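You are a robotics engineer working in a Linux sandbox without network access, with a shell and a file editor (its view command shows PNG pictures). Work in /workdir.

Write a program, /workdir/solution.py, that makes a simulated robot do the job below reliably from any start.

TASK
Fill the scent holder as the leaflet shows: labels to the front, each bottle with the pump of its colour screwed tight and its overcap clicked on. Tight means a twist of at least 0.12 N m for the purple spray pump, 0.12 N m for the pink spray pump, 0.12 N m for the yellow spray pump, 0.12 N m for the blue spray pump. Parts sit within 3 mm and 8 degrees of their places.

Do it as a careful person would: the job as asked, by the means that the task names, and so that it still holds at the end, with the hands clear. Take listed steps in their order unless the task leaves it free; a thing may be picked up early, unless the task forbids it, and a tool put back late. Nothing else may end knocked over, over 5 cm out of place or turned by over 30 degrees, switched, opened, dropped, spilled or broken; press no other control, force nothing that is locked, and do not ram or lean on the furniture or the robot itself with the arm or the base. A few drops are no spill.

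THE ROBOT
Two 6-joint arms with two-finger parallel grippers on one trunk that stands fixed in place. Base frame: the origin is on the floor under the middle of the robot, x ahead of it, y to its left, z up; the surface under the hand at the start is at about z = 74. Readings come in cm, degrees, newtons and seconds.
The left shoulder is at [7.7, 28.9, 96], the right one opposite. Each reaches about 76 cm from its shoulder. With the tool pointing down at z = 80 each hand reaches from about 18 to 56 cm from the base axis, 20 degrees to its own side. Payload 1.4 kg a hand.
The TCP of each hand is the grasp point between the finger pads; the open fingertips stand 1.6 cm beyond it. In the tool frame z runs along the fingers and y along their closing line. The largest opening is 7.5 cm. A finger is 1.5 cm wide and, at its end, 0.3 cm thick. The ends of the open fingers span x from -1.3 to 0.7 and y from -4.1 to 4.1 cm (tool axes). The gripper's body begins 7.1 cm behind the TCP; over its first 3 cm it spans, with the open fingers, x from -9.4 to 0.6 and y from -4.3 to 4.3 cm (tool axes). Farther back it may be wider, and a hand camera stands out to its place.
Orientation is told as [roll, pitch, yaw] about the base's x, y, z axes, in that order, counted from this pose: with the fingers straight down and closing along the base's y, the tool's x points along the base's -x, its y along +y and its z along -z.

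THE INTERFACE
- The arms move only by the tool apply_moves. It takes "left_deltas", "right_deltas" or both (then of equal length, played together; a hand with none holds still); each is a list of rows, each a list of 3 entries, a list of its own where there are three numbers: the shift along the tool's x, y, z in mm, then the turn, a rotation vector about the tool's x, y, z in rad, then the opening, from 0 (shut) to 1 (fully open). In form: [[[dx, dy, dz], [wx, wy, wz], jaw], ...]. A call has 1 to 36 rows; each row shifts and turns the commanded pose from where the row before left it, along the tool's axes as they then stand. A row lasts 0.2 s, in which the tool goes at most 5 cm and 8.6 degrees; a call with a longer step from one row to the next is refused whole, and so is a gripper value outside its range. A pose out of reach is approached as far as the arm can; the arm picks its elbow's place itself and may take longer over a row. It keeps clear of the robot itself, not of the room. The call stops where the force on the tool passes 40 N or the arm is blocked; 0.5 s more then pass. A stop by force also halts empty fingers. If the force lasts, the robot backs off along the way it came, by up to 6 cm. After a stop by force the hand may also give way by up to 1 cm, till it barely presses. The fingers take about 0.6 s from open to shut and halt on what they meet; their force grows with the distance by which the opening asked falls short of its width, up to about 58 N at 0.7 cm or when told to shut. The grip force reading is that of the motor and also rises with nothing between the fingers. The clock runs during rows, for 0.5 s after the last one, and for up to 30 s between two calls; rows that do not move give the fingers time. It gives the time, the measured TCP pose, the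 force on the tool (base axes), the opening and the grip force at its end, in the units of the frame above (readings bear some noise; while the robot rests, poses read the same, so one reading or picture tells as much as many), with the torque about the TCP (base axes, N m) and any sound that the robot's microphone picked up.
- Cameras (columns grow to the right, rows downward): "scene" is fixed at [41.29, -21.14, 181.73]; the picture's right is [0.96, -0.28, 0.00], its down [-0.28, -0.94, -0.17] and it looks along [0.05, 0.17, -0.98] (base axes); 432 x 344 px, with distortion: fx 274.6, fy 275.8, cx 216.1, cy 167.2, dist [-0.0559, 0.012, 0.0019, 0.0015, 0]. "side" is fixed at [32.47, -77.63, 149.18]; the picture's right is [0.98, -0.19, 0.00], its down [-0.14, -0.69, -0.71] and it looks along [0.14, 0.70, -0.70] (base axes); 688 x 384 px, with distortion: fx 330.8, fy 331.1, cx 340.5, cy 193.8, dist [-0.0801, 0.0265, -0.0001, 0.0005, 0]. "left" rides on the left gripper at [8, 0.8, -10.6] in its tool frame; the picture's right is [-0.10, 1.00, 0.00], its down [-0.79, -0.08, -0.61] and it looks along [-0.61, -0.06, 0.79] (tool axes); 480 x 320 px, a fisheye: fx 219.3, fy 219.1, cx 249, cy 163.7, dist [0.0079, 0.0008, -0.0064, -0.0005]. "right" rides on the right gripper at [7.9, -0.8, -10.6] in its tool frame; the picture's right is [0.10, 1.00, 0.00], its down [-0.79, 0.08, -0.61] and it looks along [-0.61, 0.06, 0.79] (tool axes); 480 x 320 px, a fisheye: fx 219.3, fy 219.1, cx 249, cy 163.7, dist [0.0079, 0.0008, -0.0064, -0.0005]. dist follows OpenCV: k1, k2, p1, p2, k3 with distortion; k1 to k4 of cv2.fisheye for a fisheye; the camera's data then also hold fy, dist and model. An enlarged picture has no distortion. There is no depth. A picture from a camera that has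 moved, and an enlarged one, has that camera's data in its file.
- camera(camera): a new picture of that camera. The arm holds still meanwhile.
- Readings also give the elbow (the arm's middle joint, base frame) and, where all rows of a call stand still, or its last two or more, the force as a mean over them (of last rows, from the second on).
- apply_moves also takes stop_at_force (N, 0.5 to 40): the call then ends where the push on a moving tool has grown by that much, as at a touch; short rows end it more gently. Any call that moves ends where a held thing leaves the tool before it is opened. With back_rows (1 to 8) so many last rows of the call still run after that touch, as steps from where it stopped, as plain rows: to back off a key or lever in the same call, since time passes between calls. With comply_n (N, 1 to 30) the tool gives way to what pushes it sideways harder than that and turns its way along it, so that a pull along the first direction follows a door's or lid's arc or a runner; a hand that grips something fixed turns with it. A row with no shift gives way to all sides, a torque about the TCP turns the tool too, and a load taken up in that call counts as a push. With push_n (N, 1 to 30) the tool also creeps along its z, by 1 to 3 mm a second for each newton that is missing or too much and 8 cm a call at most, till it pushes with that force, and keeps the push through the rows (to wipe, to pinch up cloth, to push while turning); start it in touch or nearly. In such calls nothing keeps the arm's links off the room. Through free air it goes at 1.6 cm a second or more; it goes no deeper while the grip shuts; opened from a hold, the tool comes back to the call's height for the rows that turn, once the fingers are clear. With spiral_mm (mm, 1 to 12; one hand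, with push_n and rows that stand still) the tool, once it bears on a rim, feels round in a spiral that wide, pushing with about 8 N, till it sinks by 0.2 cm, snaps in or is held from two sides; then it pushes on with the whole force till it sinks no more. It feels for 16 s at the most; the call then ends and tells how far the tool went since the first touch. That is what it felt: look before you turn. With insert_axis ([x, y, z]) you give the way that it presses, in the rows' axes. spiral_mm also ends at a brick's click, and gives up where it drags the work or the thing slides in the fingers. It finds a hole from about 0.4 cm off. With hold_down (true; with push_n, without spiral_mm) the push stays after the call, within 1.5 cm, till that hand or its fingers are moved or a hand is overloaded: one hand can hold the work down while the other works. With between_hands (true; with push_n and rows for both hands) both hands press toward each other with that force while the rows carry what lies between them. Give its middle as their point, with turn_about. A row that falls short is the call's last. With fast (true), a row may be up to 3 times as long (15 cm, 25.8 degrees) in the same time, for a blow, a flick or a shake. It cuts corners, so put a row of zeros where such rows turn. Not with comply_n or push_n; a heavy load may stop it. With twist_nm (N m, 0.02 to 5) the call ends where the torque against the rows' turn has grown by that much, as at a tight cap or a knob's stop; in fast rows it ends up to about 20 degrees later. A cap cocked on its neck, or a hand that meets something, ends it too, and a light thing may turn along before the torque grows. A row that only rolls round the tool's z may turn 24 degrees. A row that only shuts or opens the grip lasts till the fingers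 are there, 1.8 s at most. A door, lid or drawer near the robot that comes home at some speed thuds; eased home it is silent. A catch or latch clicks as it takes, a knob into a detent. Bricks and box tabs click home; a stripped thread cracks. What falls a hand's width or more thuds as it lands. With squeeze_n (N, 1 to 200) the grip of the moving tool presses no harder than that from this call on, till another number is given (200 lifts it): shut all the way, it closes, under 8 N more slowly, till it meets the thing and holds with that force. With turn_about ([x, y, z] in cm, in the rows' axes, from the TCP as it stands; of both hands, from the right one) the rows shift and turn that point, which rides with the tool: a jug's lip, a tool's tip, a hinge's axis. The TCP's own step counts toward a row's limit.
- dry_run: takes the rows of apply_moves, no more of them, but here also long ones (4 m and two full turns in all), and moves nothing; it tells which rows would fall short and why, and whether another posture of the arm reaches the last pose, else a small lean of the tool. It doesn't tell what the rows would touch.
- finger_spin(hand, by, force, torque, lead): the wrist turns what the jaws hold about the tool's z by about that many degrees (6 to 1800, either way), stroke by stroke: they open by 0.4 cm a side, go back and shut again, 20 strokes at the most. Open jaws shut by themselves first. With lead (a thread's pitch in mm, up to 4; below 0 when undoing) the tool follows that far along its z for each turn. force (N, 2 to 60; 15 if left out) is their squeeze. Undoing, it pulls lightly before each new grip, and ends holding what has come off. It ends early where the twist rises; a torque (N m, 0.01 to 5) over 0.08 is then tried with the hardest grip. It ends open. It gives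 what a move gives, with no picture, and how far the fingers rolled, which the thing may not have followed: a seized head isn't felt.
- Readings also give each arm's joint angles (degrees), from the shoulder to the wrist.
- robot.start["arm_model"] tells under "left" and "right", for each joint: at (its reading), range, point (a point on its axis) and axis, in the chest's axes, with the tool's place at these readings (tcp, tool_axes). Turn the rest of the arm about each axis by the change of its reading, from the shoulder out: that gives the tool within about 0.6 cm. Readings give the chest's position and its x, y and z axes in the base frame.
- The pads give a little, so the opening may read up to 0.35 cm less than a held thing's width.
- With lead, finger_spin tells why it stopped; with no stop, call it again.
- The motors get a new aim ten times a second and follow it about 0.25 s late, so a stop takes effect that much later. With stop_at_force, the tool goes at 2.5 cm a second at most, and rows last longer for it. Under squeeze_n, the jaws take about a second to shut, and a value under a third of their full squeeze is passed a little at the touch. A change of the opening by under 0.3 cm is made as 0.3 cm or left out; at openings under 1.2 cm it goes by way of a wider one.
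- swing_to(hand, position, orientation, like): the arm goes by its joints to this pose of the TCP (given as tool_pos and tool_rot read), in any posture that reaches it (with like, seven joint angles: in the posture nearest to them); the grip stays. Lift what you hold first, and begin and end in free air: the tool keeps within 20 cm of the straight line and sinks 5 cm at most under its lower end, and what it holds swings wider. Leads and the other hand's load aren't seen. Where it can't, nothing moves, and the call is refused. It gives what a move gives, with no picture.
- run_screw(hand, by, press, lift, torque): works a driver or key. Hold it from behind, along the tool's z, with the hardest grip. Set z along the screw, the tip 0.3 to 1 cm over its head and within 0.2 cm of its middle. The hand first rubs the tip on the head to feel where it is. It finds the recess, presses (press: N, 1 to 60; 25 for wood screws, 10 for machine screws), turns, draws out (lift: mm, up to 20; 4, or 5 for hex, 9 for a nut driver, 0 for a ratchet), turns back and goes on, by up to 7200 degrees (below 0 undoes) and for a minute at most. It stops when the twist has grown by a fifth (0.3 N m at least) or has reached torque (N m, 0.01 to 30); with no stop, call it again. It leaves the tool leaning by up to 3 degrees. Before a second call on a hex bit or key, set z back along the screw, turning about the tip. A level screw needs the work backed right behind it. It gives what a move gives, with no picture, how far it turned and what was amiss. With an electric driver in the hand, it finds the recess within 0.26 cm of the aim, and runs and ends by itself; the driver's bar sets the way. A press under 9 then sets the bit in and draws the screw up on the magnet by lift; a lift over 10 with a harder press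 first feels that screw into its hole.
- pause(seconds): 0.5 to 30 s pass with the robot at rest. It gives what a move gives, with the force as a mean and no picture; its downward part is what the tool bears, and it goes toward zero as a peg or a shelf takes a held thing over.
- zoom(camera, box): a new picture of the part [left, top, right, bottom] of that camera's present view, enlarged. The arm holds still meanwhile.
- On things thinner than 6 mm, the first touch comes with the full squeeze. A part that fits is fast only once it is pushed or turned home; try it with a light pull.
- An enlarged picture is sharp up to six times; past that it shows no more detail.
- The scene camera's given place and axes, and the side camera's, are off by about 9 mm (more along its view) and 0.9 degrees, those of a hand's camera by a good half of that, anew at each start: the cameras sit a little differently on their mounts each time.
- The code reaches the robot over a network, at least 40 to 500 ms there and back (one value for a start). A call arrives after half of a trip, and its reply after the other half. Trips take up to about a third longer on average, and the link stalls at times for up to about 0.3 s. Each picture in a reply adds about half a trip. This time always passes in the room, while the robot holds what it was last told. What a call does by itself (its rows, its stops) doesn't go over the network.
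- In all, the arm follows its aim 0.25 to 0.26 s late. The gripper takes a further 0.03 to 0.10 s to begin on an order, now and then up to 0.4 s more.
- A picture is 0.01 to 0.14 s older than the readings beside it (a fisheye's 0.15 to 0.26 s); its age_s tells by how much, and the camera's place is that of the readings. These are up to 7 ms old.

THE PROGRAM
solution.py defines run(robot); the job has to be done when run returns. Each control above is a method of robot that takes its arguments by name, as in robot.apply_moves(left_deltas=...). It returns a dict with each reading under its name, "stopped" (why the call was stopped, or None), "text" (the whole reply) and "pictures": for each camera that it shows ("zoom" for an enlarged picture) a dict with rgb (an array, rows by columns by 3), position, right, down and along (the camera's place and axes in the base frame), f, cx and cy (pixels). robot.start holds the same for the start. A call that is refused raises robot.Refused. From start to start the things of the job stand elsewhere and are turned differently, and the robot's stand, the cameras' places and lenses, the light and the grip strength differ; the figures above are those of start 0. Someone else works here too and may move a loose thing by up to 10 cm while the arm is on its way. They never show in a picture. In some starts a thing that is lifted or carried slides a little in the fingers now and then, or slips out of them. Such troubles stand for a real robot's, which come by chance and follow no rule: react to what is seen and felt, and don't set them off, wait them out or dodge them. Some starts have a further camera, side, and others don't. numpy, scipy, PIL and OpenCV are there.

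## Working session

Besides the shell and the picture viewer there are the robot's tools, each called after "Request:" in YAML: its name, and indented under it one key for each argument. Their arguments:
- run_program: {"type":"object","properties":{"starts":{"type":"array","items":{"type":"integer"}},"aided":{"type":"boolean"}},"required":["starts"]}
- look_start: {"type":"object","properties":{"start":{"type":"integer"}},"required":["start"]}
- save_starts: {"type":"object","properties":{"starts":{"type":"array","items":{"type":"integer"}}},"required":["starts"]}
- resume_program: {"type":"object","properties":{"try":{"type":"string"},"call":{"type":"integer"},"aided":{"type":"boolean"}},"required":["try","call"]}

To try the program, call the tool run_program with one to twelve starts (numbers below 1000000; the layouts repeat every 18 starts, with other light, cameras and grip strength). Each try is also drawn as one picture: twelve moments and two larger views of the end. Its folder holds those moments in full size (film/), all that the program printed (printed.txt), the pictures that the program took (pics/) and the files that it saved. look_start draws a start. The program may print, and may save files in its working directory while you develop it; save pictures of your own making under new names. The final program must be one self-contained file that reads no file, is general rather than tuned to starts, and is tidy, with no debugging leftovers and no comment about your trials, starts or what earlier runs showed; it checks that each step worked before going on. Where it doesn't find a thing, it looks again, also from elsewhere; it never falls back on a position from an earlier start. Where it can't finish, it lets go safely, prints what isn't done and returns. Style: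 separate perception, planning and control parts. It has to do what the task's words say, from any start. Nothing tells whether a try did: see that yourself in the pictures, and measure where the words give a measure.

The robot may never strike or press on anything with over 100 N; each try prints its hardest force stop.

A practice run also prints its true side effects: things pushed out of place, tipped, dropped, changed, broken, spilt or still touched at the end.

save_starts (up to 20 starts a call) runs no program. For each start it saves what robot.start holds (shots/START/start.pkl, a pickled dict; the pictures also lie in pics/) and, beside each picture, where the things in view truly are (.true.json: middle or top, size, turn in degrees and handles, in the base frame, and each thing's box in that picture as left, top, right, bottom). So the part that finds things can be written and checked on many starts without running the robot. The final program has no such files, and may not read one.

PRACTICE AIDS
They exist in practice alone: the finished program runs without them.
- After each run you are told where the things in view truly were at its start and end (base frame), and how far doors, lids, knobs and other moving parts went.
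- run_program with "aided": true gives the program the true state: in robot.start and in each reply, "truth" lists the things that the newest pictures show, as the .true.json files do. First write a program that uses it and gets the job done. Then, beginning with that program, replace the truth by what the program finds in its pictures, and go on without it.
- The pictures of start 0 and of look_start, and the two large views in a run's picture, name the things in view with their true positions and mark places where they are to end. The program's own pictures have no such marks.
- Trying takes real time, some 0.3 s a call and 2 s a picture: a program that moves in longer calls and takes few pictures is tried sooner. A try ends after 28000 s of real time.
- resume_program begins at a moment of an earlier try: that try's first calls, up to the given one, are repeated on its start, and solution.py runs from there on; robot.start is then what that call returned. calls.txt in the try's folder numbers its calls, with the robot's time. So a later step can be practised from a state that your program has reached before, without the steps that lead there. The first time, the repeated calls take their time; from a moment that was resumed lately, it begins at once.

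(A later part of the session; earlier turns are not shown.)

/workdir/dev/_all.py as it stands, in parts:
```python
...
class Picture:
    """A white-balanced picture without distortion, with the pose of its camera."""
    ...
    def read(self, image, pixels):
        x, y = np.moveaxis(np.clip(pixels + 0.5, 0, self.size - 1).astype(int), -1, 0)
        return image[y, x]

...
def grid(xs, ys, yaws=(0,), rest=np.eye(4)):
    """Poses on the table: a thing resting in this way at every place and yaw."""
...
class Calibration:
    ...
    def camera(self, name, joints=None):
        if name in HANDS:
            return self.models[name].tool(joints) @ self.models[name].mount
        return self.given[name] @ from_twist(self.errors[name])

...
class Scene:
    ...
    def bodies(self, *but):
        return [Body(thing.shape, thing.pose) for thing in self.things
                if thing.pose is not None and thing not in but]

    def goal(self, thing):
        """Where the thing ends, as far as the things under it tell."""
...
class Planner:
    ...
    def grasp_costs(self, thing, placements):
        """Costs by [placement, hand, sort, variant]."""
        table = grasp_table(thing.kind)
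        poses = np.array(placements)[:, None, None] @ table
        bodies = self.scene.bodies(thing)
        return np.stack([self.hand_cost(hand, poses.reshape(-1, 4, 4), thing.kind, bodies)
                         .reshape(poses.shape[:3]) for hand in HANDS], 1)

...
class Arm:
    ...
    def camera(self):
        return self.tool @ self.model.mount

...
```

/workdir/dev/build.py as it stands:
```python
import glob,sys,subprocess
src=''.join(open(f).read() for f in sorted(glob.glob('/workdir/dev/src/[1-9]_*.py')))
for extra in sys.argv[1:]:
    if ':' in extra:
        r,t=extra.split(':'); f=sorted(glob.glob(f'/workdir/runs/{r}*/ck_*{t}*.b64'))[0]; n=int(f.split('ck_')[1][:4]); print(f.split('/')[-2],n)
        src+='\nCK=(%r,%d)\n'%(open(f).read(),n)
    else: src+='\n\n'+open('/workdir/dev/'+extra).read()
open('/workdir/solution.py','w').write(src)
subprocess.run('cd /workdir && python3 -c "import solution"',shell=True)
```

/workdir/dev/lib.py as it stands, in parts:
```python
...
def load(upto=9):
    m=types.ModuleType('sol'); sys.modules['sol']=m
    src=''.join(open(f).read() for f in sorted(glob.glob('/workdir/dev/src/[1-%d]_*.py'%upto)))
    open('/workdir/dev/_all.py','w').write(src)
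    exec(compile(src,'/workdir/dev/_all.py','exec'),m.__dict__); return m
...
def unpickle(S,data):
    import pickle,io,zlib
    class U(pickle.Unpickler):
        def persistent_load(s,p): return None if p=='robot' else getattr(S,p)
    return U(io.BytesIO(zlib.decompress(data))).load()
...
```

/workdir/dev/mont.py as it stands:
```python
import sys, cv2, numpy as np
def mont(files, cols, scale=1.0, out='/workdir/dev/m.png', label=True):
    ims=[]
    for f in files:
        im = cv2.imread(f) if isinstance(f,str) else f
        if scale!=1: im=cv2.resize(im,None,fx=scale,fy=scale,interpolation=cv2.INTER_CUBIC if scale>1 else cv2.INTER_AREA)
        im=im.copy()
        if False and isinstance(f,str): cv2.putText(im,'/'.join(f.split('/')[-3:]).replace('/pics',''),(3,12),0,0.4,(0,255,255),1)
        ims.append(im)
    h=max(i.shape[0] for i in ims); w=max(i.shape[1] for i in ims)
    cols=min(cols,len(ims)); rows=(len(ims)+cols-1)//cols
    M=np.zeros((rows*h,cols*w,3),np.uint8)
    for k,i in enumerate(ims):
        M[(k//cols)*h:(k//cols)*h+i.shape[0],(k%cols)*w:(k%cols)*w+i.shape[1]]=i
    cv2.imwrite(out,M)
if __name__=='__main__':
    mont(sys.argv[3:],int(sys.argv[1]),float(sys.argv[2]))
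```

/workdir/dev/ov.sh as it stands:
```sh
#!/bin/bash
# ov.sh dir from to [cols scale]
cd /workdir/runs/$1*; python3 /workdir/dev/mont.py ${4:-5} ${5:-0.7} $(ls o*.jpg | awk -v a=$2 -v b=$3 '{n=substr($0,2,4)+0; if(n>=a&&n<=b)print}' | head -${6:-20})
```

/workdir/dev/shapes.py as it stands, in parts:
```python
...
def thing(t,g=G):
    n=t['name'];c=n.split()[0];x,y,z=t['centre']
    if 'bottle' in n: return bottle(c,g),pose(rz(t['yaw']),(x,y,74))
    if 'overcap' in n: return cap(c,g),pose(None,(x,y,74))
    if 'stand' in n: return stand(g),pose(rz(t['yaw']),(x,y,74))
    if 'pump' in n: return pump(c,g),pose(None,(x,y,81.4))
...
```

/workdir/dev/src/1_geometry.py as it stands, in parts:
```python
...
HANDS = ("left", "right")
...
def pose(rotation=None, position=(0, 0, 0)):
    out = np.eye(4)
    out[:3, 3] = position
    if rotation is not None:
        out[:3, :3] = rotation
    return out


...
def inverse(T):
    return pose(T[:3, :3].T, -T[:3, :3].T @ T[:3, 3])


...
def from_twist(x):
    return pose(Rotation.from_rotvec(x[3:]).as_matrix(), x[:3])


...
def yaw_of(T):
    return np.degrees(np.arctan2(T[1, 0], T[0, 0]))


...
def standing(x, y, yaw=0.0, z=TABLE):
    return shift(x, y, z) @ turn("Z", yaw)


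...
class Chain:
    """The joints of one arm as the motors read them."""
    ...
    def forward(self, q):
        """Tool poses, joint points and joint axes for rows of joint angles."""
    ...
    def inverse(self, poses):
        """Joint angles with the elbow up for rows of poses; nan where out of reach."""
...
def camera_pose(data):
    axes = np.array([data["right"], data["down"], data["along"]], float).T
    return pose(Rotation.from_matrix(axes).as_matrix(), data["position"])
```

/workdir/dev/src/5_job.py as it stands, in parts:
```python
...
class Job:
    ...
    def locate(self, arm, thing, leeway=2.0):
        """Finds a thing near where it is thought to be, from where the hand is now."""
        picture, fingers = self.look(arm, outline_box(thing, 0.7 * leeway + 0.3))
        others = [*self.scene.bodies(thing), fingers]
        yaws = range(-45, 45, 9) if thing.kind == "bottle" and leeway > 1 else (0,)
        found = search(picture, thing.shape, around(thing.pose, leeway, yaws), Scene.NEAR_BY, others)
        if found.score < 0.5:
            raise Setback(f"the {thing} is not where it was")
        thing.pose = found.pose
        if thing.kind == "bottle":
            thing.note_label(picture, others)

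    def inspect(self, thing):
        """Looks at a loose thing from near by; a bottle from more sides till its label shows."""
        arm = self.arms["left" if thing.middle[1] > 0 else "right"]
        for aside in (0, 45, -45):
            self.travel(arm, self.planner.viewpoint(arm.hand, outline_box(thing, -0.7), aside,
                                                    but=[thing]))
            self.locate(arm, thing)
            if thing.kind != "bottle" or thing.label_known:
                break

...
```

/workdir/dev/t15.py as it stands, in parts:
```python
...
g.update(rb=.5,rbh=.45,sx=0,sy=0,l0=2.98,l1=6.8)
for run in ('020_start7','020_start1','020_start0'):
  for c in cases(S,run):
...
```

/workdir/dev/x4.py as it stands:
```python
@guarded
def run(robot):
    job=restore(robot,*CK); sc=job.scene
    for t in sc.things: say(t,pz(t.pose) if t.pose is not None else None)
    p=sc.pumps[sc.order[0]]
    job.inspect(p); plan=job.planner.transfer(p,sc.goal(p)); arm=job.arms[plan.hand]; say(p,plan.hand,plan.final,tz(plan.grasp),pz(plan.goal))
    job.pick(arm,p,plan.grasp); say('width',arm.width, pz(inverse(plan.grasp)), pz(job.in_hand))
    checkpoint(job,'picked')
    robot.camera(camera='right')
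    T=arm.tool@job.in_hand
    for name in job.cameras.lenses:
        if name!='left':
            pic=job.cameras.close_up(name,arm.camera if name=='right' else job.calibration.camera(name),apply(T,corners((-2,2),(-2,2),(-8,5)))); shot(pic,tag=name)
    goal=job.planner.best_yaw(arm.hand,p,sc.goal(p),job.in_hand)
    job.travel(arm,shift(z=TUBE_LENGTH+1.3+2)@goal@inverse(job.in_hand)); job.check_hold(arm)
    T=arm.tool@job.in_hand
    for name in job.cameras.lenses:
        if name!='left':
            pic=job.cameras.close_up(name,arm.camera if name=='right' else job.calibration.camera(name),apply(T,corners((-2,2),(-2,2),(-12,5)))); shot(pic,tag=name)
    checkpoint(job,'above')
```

```bash
cd /workdir/dev && cat ../runs/022_start1/log.txt | head -30; ./ov.sh 022_start1 0 999 3 1.2; cat > /tmp/t.py <<'EOF'
from lib import *; S=load(); globals().update({k:v for k,v in S.__dict__.items() if not k.startswith('__')})
import base64
np.set_printoptions(precision=2,suppress=True,linewidth=200)
job=unpickle(S,base64.b64decode(open('/workdir/runs/021_start1/ck_0275_blue.b64').read()))
sc=job.scene
for c in sc.order:
    p=sc.pumps[c]
    now,end=job.planner.grasp_costs(p,[p.pose,sc.goal(p)])
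    print(c); print(now.min(-1)[1]); print(end.min(-1)[1]); print(end.min(-1)[0])
print(np.degrees(job.arms['right'].chain.limits))
EOF
python3 - < /tmp/t.py
```

```text
[275 0s] holder xyz [48.67 -5.68 74.  ] yaw 0.2 lean 0.0
[275 0s] leaflet xyz [ 71.78 -13.49  74.  ] yaw -4.9 lean 0.1
[275 0s] stand xyz [ 57.04 -39.05  73.98] yaw 108.4 lean 0.2
[275 0s] purple bottle xyz [48.62  5.12 74.8 ] yaw -89.8 lean 0.0
[275 0s] pink bottle xyz [48.65 -2.08 74.8 ] yaw -89.8 lean 0.0
[275 0s] yellow bottle xyz [48.68 -9.28 74.8 ] yaw -89.8 lean 0.0
[275 0s] blue bottle xyz [ 48.71 -16.48  74.8 ] yaw -89.8 lean 0.0
[275 0s] purple pump xyz [ 58.53 -42.11  81.38] yaw 108.1 lean 0.2
[275 0s] pink pump xyz [ 54.85 -31.45  81.38] yaw 108.3 lean 0.2
[275 0s] yellow pump xyz [ 59.94 -47.31  81.38] yaw 107.6 lean 0.2
[275 0s] blue pump xyz [ 56.66 -36.77  81.38] yaw 108.9 lean 0.2
[275 0s] purple cap xyz [ 39.98 -37.83  74.  ] yaw -0.4 lean 0.0
[275 0s] pink cap xyz [ 34.8  -41.23  74.  ] yaw 0.3 lean 0.0
[275 0s] yellow cap xyz [ 44.13 -30.68  74.  ] yaw -0.2 lean 0.0
[275 0s] blue cap xyz [ 42.44 -43.65  74.  ] yaw -1.4 lean 0.0
[275 0s] inspect purple pump
[275 0s] go right xyz [ 52.4 -40.   93.3] head -13 lean 30
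[277 558s]     search purple 0.89 xyz [ 57.99 -42.31  81.1 ] yaw 102.4 lean 0.5
[277 558s] Traceback (most recent call last):
  File "solution.py", line 1631, in run
    try: main(Spy(robot))
         ~~~~^^^^^^^^^^^^
  File "solution.py", line 1642, in run
    job.inspect(p); plan=job.planner.transfer(p,sc.goal(p)); arm=job.arms[plan.hand]; say(p,plan.hand,plan.final,tz(plan.grasp),pz(plan.goal))
                         ~~~~~~~~~~~~~~~~~~~~^^^^^^^^^^^^^^
  File "solution.py", line 1074, in transfer
    raise Setback(f"no hand can bring the {thing} to its place")
<run_path>.Setback: no hand can bring the purple pump to its place

[277 558s] END real 367 s
purple
[ inf  inf  inf  inf  inf 0.48 0.47 0.5  0.54 0.59 0.64 0.7  0.75 0.86]
[ inf  inf  inf  inf  inf 0.52 0.1  0.13 0.17 0.21 0.26 0.3  0.35 0.4 ]
[ inf  inf  inf 0.31 0.04 0.07 0.1  0.13 0.17 0.21 0.26 0.3  0.35 0.4 ]
pink
[ inf  inf  inf 0.47 0.42 0.44 0.47 0.5  0.54 0.59 0.64 0.7  0.75 0.81]
[ inf  inf  inf  inf 0.11 0.07 0.1  0.13 0.17 0.21 0.26 0.3  0.35 0.4 ]
[ inf  inf  inf  inf  inf 0.09 0.1  0.13 0.17 0.21 0.26 0.3  0.35 0.4 ]
yellow
[ inf  inf  inf  inf  inf  inf 0.6  0.51 0.54 0.59 0.64 0.7  0.75 0.81]
[ inf  inf 0.76 0.11 0.04 0.07 0.1  0.13 0.17 0.21 0.26 0.3  0.35 0.4 ]
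[ inf  inf  inf  inf  inf  inf  inf 0.15 0.17 0.21 0.26 0.3  0.35 0.4 ]
blue
[ inf  inf  inf 1.09 0.43 0.44 0.47 0.5  0.54 0.59 0.64 0.69 0.75 1.39]
[0.63  inf 0.22 0.03 0.04 0.07 0.1  0.13 0.17 0.21 0.26 0.3  0.35 0.4 ]
[ inf  inf  inf  inf  inf  inf  inf  inf  inf 0.25 0.26 0.3  0.35 0.4 ]
[[-148.  -88.    2.  -88.    2. -118.]
 [ 173.  118.  175.   88.  178.  118.]]
```

View /workdir/dev/m.png

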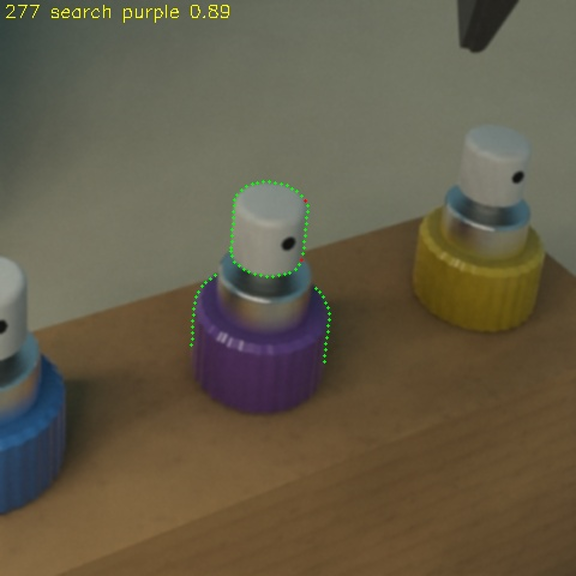

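```bash
cd /workdir/dev && python3 - <<'EOF'
import re
f='src/5_job.py'; s=open(f).read()
s=s.replace('''        others = [*self.scene.bodies(thing), fingers]
        yaws = range''','''        others = [*self.scene.bodies(thing, self.scene.stand if thing.kind == "pump" else None),
                  fingers]
        yaws = range''')
s=s.replace('''            self.locate(arm, thing)
            if thing.kind != "bottle" or''','''            height = thing.pose[2, 3]
            self.locate(arm, thing)
            thing.pose = standing(*thing.pose[:2, 3], yaw_of(thing.pose), height)
            if thing.kind != "bottle" or''')
open(f,'w').write(s)
EOF
python3 build.py dbg.py x4.py 021_start1:blue
```

```text
021_start1 275
```

Request:
resume_program:
  try: "021_start1"
  call: 275

```text
start 1: the program ran to its end; ended at 605 s after 31 calls; force stops 0; side effects: scent purple pump is still touched; picture: runs/023_start1/film.png
truly, at the start (base frame, cm): purple scent bottle middle [66.8, 29.3, 78.9], turned -93.0 degrees; pink scent bottle middle [40.2, 13.3, 78.9], turned -84.0 degrees; yellow scent bottle middle [40.2, 26.4, 78.9], turned -107.0 degrees; blue scent bottle middle [47.2, 16.7, 78.9], turned -72.0 degrees; purple spray pump middle [57.4, -42.5, 80.0], turned -71.0 degrees; purple overcap middle [39.3, -38.2, 75.5], turned -68.0 degrees; pink spray pump middle [53.8, -31.9, 80.0], turned -71.0 degrees; pink overcap middle [34.2, -41.7, 75.5], turned -66.0 degrees; yellow spray pump middle [59.2, -47.8, 80.0], turned -71.0 degrees; yellow overcap middle [43.5, -31.0, 75.5], turned 150.0 degrees; blue spray pump middle [55.6, -37.2, 80.0], turned -71.0 degrees; blue overcap middle [41.7, -44.2, 75.5], turned -90.0 degrees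; pump stand middle [56.5, -39.8, 77.7], turned -71.0 degrees
truly, at the end (base frame, cm): purple scent bottle middle [47.9, 4.8, 79.7], turned -90.0 degrees; pink scent bottle middle [48.1, -2.3, 79.7], turned -90.0 degrees; yellow scent bottle middle [48.1, -9.6, 79.7], turned -90.0 degrees; blue scent bottle middle [47.9, -16.7, 79.7], turned -89.0 degrees; purple spray pump middle [47.9, 4.2, 91.9], turned 22.0 degrees; purple overcap middle [39.3, -38.2, 75.5], turned -68.0 degrees; pink spray pump middle [53.8, -31.9, 80.0], turned -71.0 degrees; pink overcap middle [34.2, -41.7, 75.5], turned -66.0 degrees; yellow spray pump middle [59.2, -47.8, 80.0], turned -71.0 degrees; yellow overcap middle [43.5, -31.0, 75.5], turned 150.0 degrees; blue spray pump middle [55.6, -37.2, 80.0], turned -71.0 degrees; blue overcap middle [41.7, -44.2, 75.5], turned -90.0 degrees; leaflet middle [80.4, -14.6, 87.3], turned -94.0 degrees
```

```bash
cd /workdir/dev && sed -n '16,80p' ../runs/023_start1/log.txt; ./ov.sh 023_start1 0 999 4 0.7; ls ../runs/023_start1/pics | tail
```

```text
[275 0s] inspect purple pump
[275 0s] go right xyz [ 52.4 -40.   93.3] head -13 lean 30
[277 558s]     search purple 0.89 xyz [ 57.97 -42.35  81.03] yaw 109.1 lean 0.6
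[277 558s] purple pump right True xyz [0.4 0.2 2. ] head -160 lean 30 xyz [48.62  5.12 83.3 ] yaw -89.8 lean 0.0
[277 558s] pick right purple pump xyz [0.4 0.2 2. ] head -160 lean 30
[277 558s] go right xyz [ 57.7 -42.   91.7] head -51 lean 30
[280 564s]     search purple 0.86 xyz [ 58.05 -42.44  81.  ] yaw 110.5 lean 0.5
[280 564s]     settle [ 0.12 -0.   -0.38] -> [ 0.12 -0.   -0.38] 0.22 in 0
[289 581s]     settle [ 0.05 -0.11 -0.5 ] -> [-0.08  0.17  0.03] 0.19 in 8
[290 581s]     search purple 0.92 xyz [ 58.08 -42.48  81.04] yaw 106.3 lean 0.6
[292 585s]     settle [-0.05  0.12  0.08] -> [ 0.11  0.01 -0.01] 0.11 in 2
[294 587s]     fit purple 0.82 xyz [ 58.   -42.42  81.05] yaw 106.5 lean 0.5
[296 591s]     fit purple 0.81 xyz [ 57.89 -42.23  87.88] yaw 106.5 lean 2.1
[296 591s] width 2.55 xyz [0.6  0.   1.94] yaw 22.8 lean 150.0 xyz [0.72 0.01 1.86] yaw 23.0 lean 149.4
[296 591s] CHECKPOINT picked
[300 591s] go right xyz [48.4  4.9 95.4] head 40 lean 31
[303 604s]     fit purple 0.74 xyz [48.66  4.62 93.08] yaw -160.0 lean 1.0
[306 604s] CHECKPOINT above
[306 604s] END real 61 s
344_zoom.json
344_zoom.png
347_zoom.json
347_zoom.png
348_zoom.json
348_zoom.png
349_zoom.json
349_zoom.png
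350_zoom.json
350_zoom.png
```

View /workdir/dev/m.png

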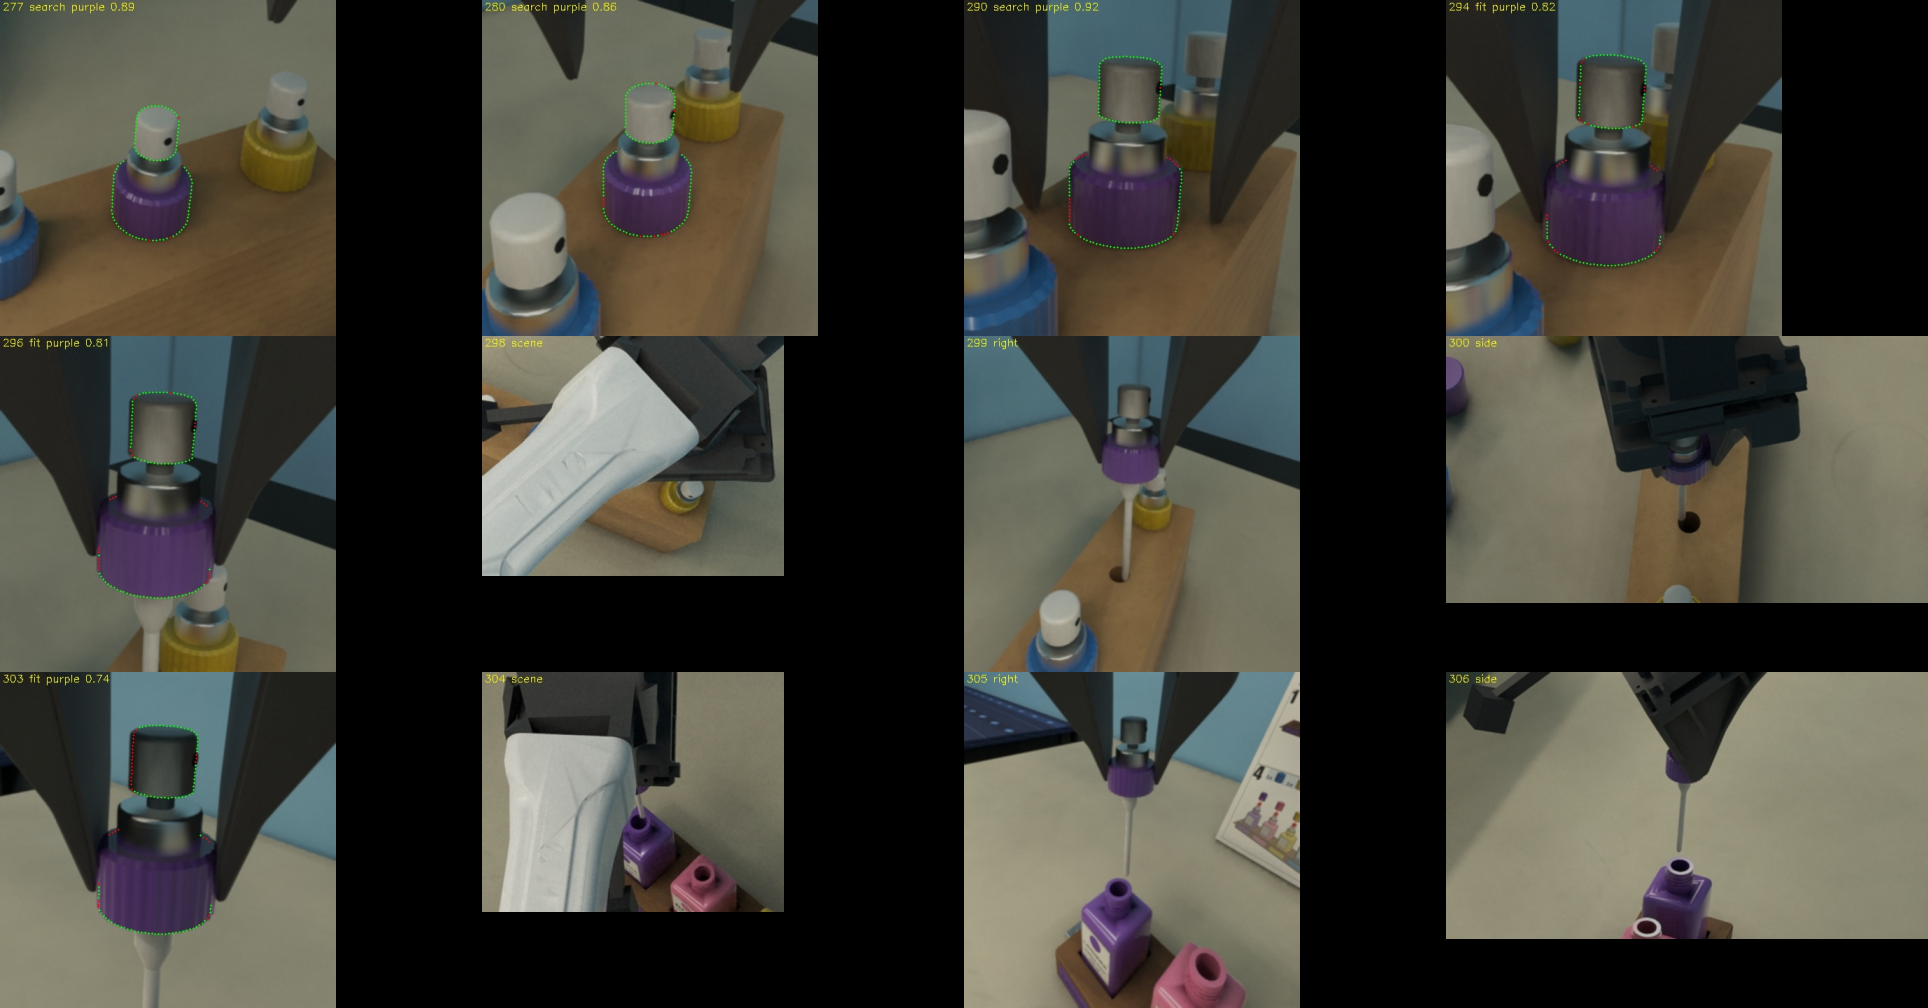

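```bash
cd /workdir/dev && cat > /tmp/t.py <<'EOF'
import pickle,numpy as np
np.set_printoptions(precision=2,suppress=True,linewidth=200,floatmode='fixed',sign=' ')
S=pickle.load(open('/workdir/runs/023_start1/states.pkl','rb'))
last=None
for n,h,q,aim,k,f,t,J in S:
    print(n,np.degrees(q-last) if last is not None else np.degrees(q),'slack',np.degrees(aim-q),f); last=q
print(np.degrees(q))
EOF
python3 - < /tmp/t.py; sed -n 1,60p ../runs/023_start1/calls.txt | cut -c1-160 | tail -5
```

```text
276 [-11.10  28.51  81.52  42.22  92.90   0.70] slack [ 0.12  0.42  0.01  0.04 -0.19 -0.11] [-6.50  1.60 -2.80]
278 [  1.84  20.20 -30.22  16.08  17.99  36.00] slack [ 0.34 -0.05  0.77 -0.28  0.35  0.55] [-9.80  1.00 -2.70]
279 [ -0.22   0.15  10.01 -10.02  -0.10   0.40] slack [ 0.13 -0.18  1.67 -1.24 -0.23  0.25] [ 0.30  0.90  1.10]
281 [ 0.22  1.41  5.97 -8.08 -0.10 -1.90] slack [ 0.35  0.20  1.19 -1.02 -0.20 -0.16] [-1.60  0.30  0.40]
282 [-0.01  0.52  0.00 -1.10  0.00  0.00] slack [ 0.36  0.30  1.18 -0.42 -0.20 -0.16] [-3.10  1.30  0.80]
283 [ 0.01  0.23 -0.07  0.72 -0.00 -0.00] slack [ 0.34  0.18  1.25  0.07 -0.20 -0.16] [-4.60  0.60  0.80]
284 [ 0.01  0.00 -0.01 -0.01 -0.00  0.00] slack [ 0.33  0.17  1.19  0.08 -0.19 -0.16] [-4.40  0.50  1.60]
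285 [-0.19 -0.10  0.19 -0.11 -0.00  0.00] slack [ 0.06  0.28  0.99  0.19 -0.19 -0.16] [ 3.60 -1.10  2.30]
286 [-0.02  0.08 -0.18  0.13  0.01 -0.00] slack [ 0.07  0.10  0.58 -0.01 -0.20 -0.16] [-1.70  1.40  0.30]
287 [-0.00  0.02 -0.03  0.06 -0.00  0.00] slack [ 0.07  0.08  0.61 -0.07 -0.20 -0.16] [-1.30  0.00 -0.10]
288 [ 0.00 -0.00  0.02 -0.07  0.00 -0.00] slack [ 0.07  0.08  0.59 -0.62 -0.20 -0.16] [-1.50  0.20  0.10]
289 [-0.08  0.01 -0.01 -0.41 -0.01  0.00] slack [ 0.15  0.08  0.60 -0.34 -0.19 -0.16] [-2.10  0.60  0.10]
291 [ 0.35  0.71 -1.99  3.20  1.41  4.00] slack [ 0.37  0.38  0.46 -0.12  0.41  0.54] [-4.20 -0.40 -0.30]
292 [-0.07  0.38 -0.60  0.31 -0.01  0.20] slack [ 0.44  0.58  0.17  0.05  0.57  0.71] [-5.60 -0.20  0.80]
293 [-0.03  0.04 -0.08  0.00  0.01 -0.00] slack [ 0.47  0.54  0.25  0.05  0.56  0.71] [-6.80  0.60  0.30]
295 [  0.11  -0.57 -14.92  16.92   0.00   0.10] slack [ 0.26 -0.98 -0.03  0.37  0.56  0.61] [-4.00  0.20 -1.60]
302 [ 48.81  -3.24  -4.81  -0.95 -20.31 -40.79] slack [ 0.48  0.30  0.61 -0.69 -0.11 -0.11] [-2.60 -1.80 -0.70]
[39.63 48.33 44.81 58.89 91.79 -1.30]
56 107.2 s apply_moves
57 108.7 s apply_moves
58 116.2 s apply_moves
59 116.4 s zoom
60 119.2 s apply_moves
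```

```bash
cd /workdir/dev && cat > fr.py <<'EOF'
from lib import *; S=load(); globals().update({k:v for k,v in S.__dict__.items() if not k.startswith('__')})
import pickle,base64
np.set_printoptions(precision=2,suppress=True,linewidth=200,floatmode='fixed',sign=' ')
def data(run):
    d=glob.glob('/workdir/runs/'+run+'*')[0]
    R={n:(nm,k,r) for n,nm,k,r in pickle.load(open(d+'/raw.pkl','rb'))}; ST=pickle.load(open(d+'/states.pkl','rb'))
    st=pickle.load(open(glob.glob('/workdir/shots/%s/start.pkl'%run.split('start')[1])[0],'rb'))
    ch={h:Chain(st,h) for h in HANDS}; last={}; out=[]
    for n,h,q,aim,known,f,t,J,*_ in ST:
        rows=R[n][1].get(h+'_deltas')
        if rows and h in last and len(rows)>4 and not R[n][2]['stopped']:
            step=from_twist(np.r_[np.array(rows[-1][0])/10,rows[-1][1]])
            drive=ch[h].inverse(ch[h].forward(aim)[0][0]@inverse(step))[0]
            out.append(dict(n=n,h=h,q=np.degrees(q),dq=np.degrees(q-last[h]),drive=np.degrees(drive-q),eased=np.degrees(aim-q),rows=len(rows),f=f,t=t,ch=ch[h],w=R[n][2][h+'_gripper_width']))
        last[h]=q
    return out
EOF
cat > /tmp/t.py <<'EOF'
exec(open('fr.py').read())
for o in data('023_start1'): print(o['n'],o['dq'],'drive',o['drive'],o['rows'])
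EOF
python3 - < /tmp/t.py; ls ../shots
```

```text
278 [  1.84  20.20 -30.22  16.08  17.99  36.00] drive [ 0.61  0.78  0.30  0.20  0.81  0.93] 13
279 [ -0.22   0.15  10.01 -10.02  -0.10   0.40] drive [-0.14  0.65  2.14 -1.72 -0.69  0.62] 7
281 [ 0.22  1.41  5.97 -8.08 -0.10 -1.90] drive [ 0.62  1.02  1.66 -1.50 -0.66 -0.54] 8
282 [-0.01  0.52  0.00 -1.10  0.00  0.00] drive [ 0.36  1.13  1.18 -0.90 -0.20 -0.16] 5
283 [ 0.01  0.23 -0.07  0.72 -0.00 -0.00] drive [ 0.35  1.00  1.25  0.56 -0.20 -0.16] 5
284 [ 0.01  0.00 -0.01 -0.01 -0.00  0.00] drive [ 0.33  0.17  1.26  0.08 -0.19 -0.16] 5
285 [-0.19 -0.10  0.19 -0.11 -0.00  0.00] drive [-0.21  0.28  1.00  0.19 -0.19 -0.16] 5
286 [-0.02  0.08 -0.18  0.13  0.01 -0.00] drive [ 0.07  0.20  0.11  0.06 -0.20 -0.16] 5
287 [-0.00  0.02 -0.03  0.06 -0.00  0.00] drive [ 0.07  0.08  0.61 -0.07 -0.20 -0.16] 5
288 [ 0.00 -0.00  0.02 -0.07  0.00 -0.00] drive [ 0.07  0.08  0.59 -1.05 -0.20 -0.16] 5
289 [-0.08  0.01 -0.01 -0.41 -0.01  0.00] drive [ 0.15  0.08  0.60 -0.82 -0.19 -0.16] 5
291 [ 0.35  0.71 -1.99  3.20  1.41  4.00] drive [ 0.62  1.21 -0.00  0.36  0.87  0.92] 5
292 [-0.07  0.38 -0.60  0.31 -0.01  0.20] drive [ 0.43  1.41 -0.29  0.41  1.03  1.15] 5
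295 [  0.11  -0.57 -14.92  16.92   0.00   0.10] drive [ 0.36 -0.15 -0.50  0.73  0.56  0.61] 13
302 [ 48.81  -3.24  -4.81  -0.95 -20.31 -40.79] drive [ 0.73  1.13  1.08 -1.05 -0.57 -0.55] 11
0
1
10
11
12
13
14
15
16
17
2
3
4
5
6
7
8
9
```

```bash
cd /workdir/dev && cat > /tmp/t.py <<'EOF'
exec(open('fr.py').read())
import matplotlib; matplotlib.use('Agg'); import matplotlib.pyplot as plt
runs=['020_start0','020_start1','020_start7','021_start1','021_start7']
fig,ax=plt.subplots(6,6,figsize=(19,12))
for i,(r,h) in enumerate([('020_start0','left'),('020_start0','right'),('021_start1','left'),('021_start1','right'),('021_start7','left'),('021_start7','right')]):
    D=[o for o in data(r) if o['h']==h]
    for j in range(6):
        for o in D:
            if abs(o['dq'][j])>0.2:
                T,p,a=o['ch'].forward(np.radians(o['q'])); lever=np.linalg.norm(T[0,:2,3]-p[0,min(j,3),:2])
                ax[i,j].plot(lever,o['drive'][j],'.' if o['rows']==5 else 'x',color='r' if o['dq'][j]>0 else 'b',ms=4)
        ax[i,j].set_ylim(-2.5,2.5); ax[i,j].grid(); ax[i,j].set_title('%s %s j%d'%(r[4:],h,j),fontsize=8)
plt.tight_layout(); plt.savefig('m.png',dpi=85)
EOF
python3 - < /tmp/t.py
```

```text
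Traceback (most recent call last):
  File "<stdin>", line 2, in <module>
ModuleNotFoundError: No module named 'matplotlib'
```

View /workdir/dev/m.png

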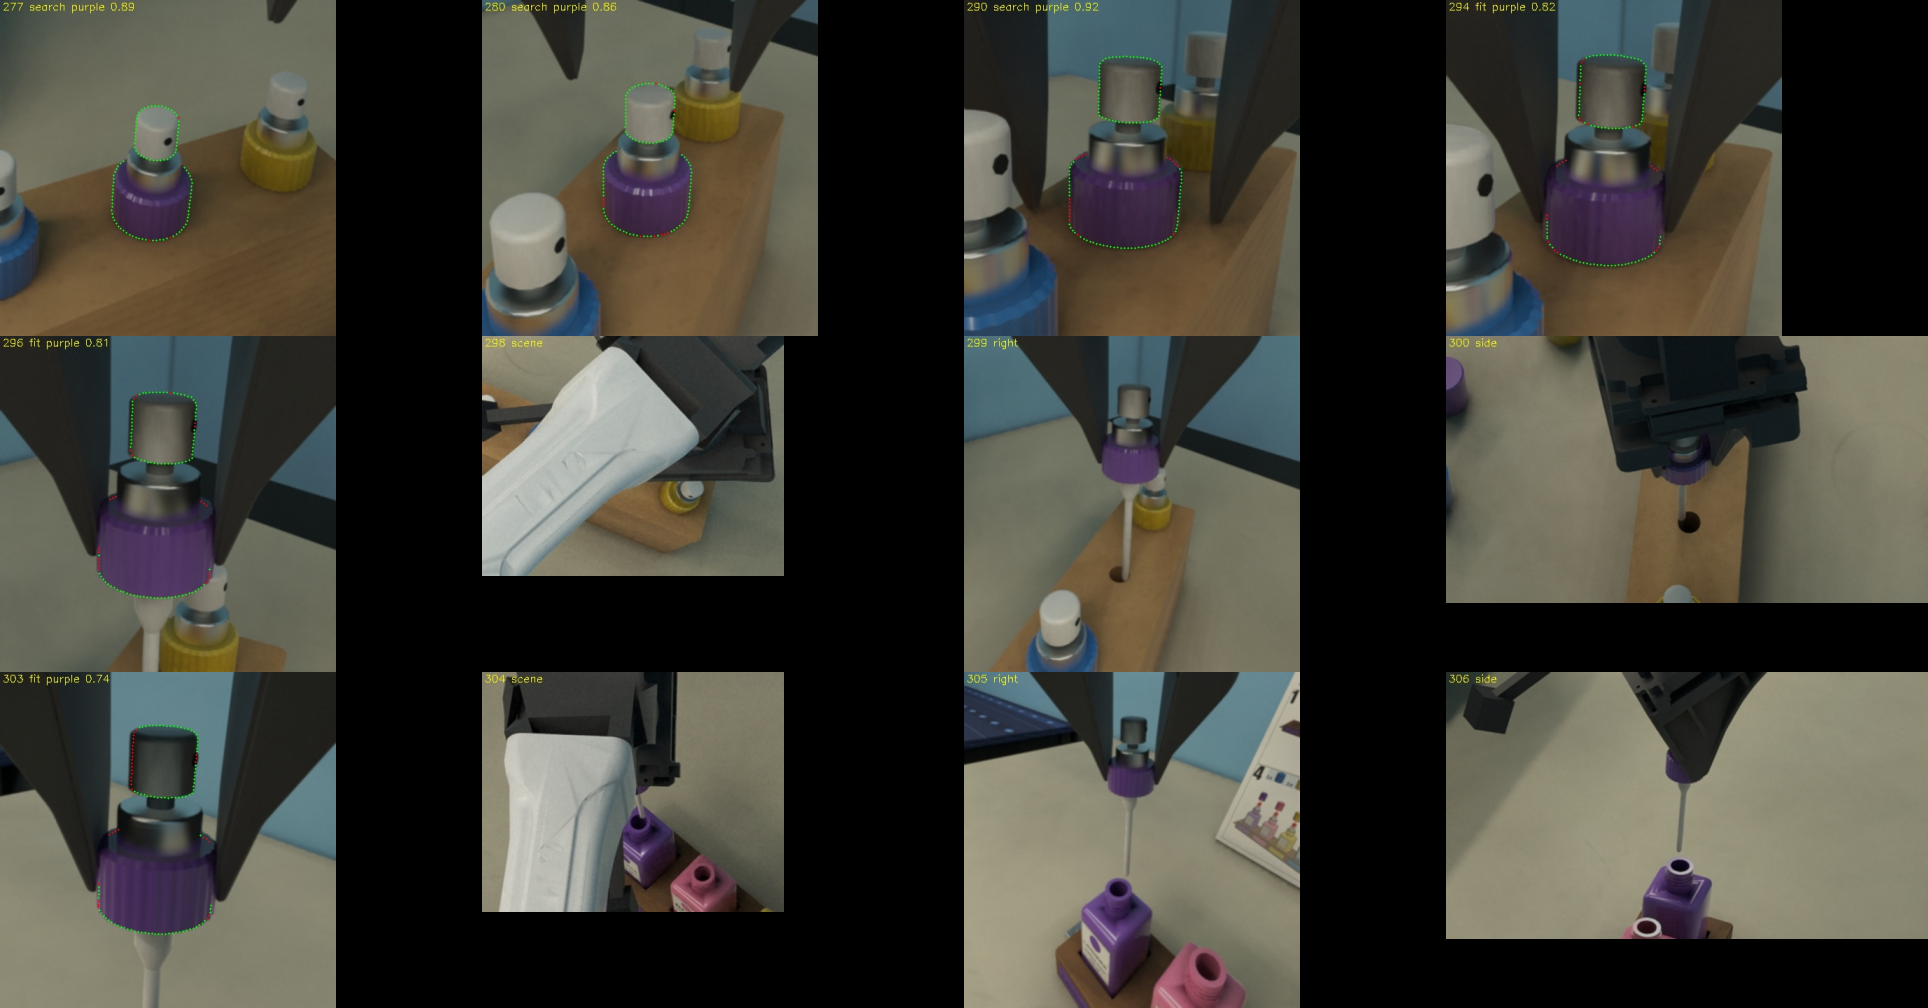

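```bash
cd /workdir/dev && cat > plot.py <<'EOF'
import cv2,numpy as np
class Ax:
    def __init__(s,xl,yl,title='',w=300,h=180,gy=1,gx=None):
        s.im=np.full((h,w,3),255,np.uint8); s.xl,s.yl,s.w,s.h=xl,yl,w,h
        for y in np.arange(np.ceil(yl[0]/gy),yl[1]/gy)*gy: cv2.line(s.im,s.p(xl[0],y),s.p(xl[1],y),(120,)*3 if abs(y)<1e-9 else (215,)*3)
        if gx:
            for x in np.arange(np.ceil(xl[0]/gx),xl[1]/gx)*gx: cv2.line(s.im,s.p(x,yl[0]),s.p(x,yl[1]),(120,)*3 if abs(x)<1e-9 else (215,)*3)
        cv2.rectangle(s.im,(0,0),(w-1,h-1),(0,0,0)); cv2.putText(s.im,title,(3,11),0,0.38,(0,0,0))
    def p(s,x,y): return (int((x-s.xl[0])/(s.xl[1]-s.xl[0])*s.w),int((s.yl[1]-y)/(s.yl[1]-s.yl[0])*s.h))
    def dot(s,x,y,c=(0,0,0),fill=True): cv2.circle(s.im,s.p(x,y),2,c,-1 if fill else 1)
    def line(s,X,Y,c=(0,0,0)): cv2.polylines(s.im,[np.int32([s.p(x,y) for x,y in zip(X,Y)])],False,c)
EOF
cat > /tmp/t.py <<'EOF'
exec(open('fr.py').read())
from plot import Ax; from mont import mont
A=[]
for i,(r,h) in enumerate([('020_start0','left'),('020_start0','right'),('021_start1','left'),('021_start7','left'),('021_start7','right')]):
    D=[o for o in data(r) if o['h']==h]
    for j in range(6):
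        a=Ax((0,500),(-2.7,2.7),'%s %s j%d'%(r[4:],h,j)); A.append(a)
        for o in D:
            if abs(o['dq'][j])>0.2:
                a.dot(o['n'],o['drive'][j],(0,0,255) if o['dq'][j]>0 else (255,0,0),o['rows']==5)
mont([a.im for a in A],6)
EOF
python3 - < /tmp/t.py
```

```text
(no output)
```

View /workdir/dev/m.png

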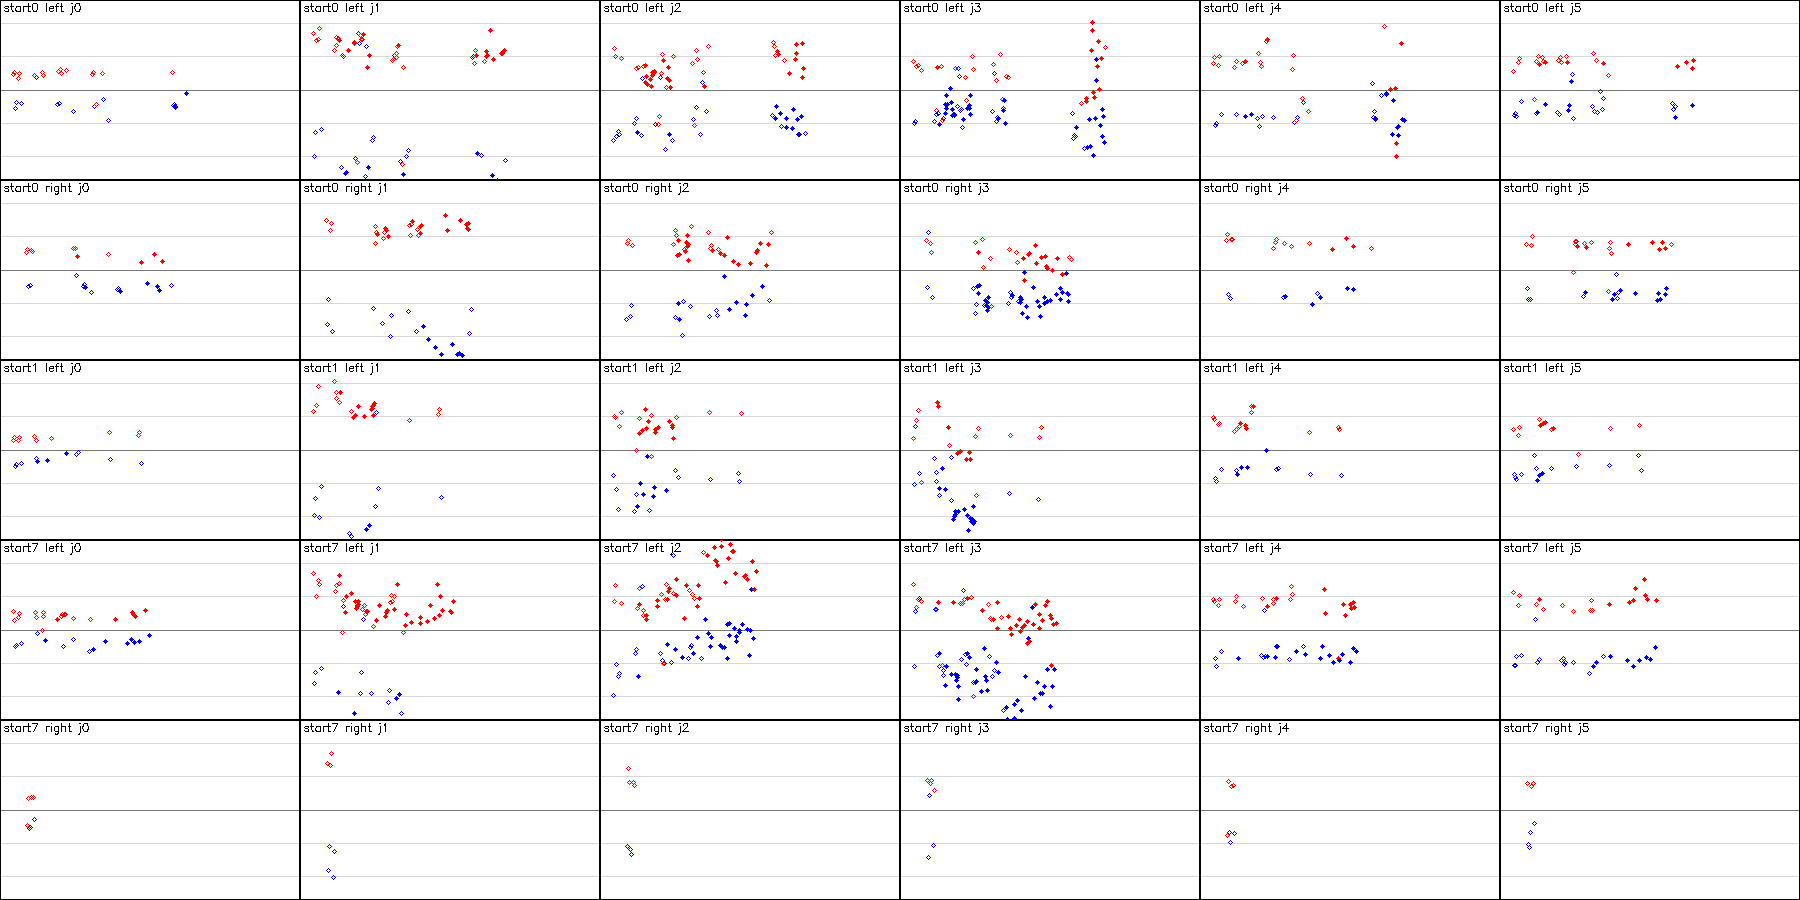

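```bash
cd /workdir/dev && cat t15.py | head -30; ls ../runs/023_start1/pics | tail -26 | tr '\n' ' '; cat >> lib.py <<'EOF'
def job_of(S,run,tag):
    import base64
    return unpickle(S,base64.b64decode(open(sorted(glob.glob('/workdir/runs/%s*/ck_*%s*.b64'%(run,tag)))[0]).read()))
def picture_of(S,job,f,hand='right'):
    import json,cv2
    d=json.load(open(f[:-3]+'json')); m=job.calibration.models[hand]
    q=m.chain.inverse(S.camera_pose(d)@S.inverse(m.given_mount))[0]
    return S.Picture(cv2.imread(f)[...,::-1]*job.cameras.gains[hand],d['f'],(d['cx'],d['cy']),job.calibration.camera(hand,q),q)
EOF
cat ../runs/023_start1/pics/349_zoom.json
```

```text
s=open('t10.py').read(); exec(s[:s.index("for run in (")])
def build2(g,v):
    B=build(g,v)[0]; return [Body([Solid(s.points*[1-g['sx']/10,1-g['sy']/10,1],s.paint,s.facing) for s in B.shape],B.pose)]
g.update(rb=.5,rbh=.45,sx=0,sy=0,l0=2.98,l1=6.8)
for run in ('020_start7','020_start1','020_start0'):
  for c in cases(S,run):
    if c['shape'][0].paint in COLOURS and len(c['shape'])==4 and c['r'].pose is not None:
        pic=c['pic'](); e=apply(inverse(c['r'].pose),pic.eye)
        if e[1]>-8 or abs(e[0])>4 or np.linalg.norm(e-[0,0,5])>19: continue
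        v=dict(p=pic,o=c['a'][2 if c['name']=='fit' else 3],solo=c['shape'][0].paint,T=c['r'].pose)
        print(run[-1],c['n'],c['name'],e.round(0),end=' ')
        import io,contextlib
        o=io.StringIO()
        with contextlib.redirect_stdout(o): bundle([v],build2,{**g,'sx':.1},['sx'],reaches=(8,5,3,3),spread=(1,1,1,3,3,3))
        print(o.getvalue().split('\n')[-3:-1],v['x'][:3].round(2))
320_zoom.json 320_zoom.png 323_zoom.json 323_zoom.png 333_zoom.json 333_zoom.png 338_zoom.json 338_zoom.png 340_zoom.json 340_zoom.png 341_right.json 341_right.png 342_zoom.json 342_zoom.png 343_zoom.json 343_zoom.png 344_zoom.json 344_zoom.png 347_zoom.json 347_zoom.png 348_zoom.json 348_zoom.png 349_zoom.json 349_zoom.png 350_zoom.json 350_zoom.png {"position": [39.11, -4.33, 100.6], "right": [-0.7019, 0.7072, -0.0852], "down": [0.2415, 0.3488, 0.9055], "along": [0.6701, 0.6149, -0.4156], "f": 349.9, "cx": 239.3, "cy": 345.5, "age_s": 0.256}
```

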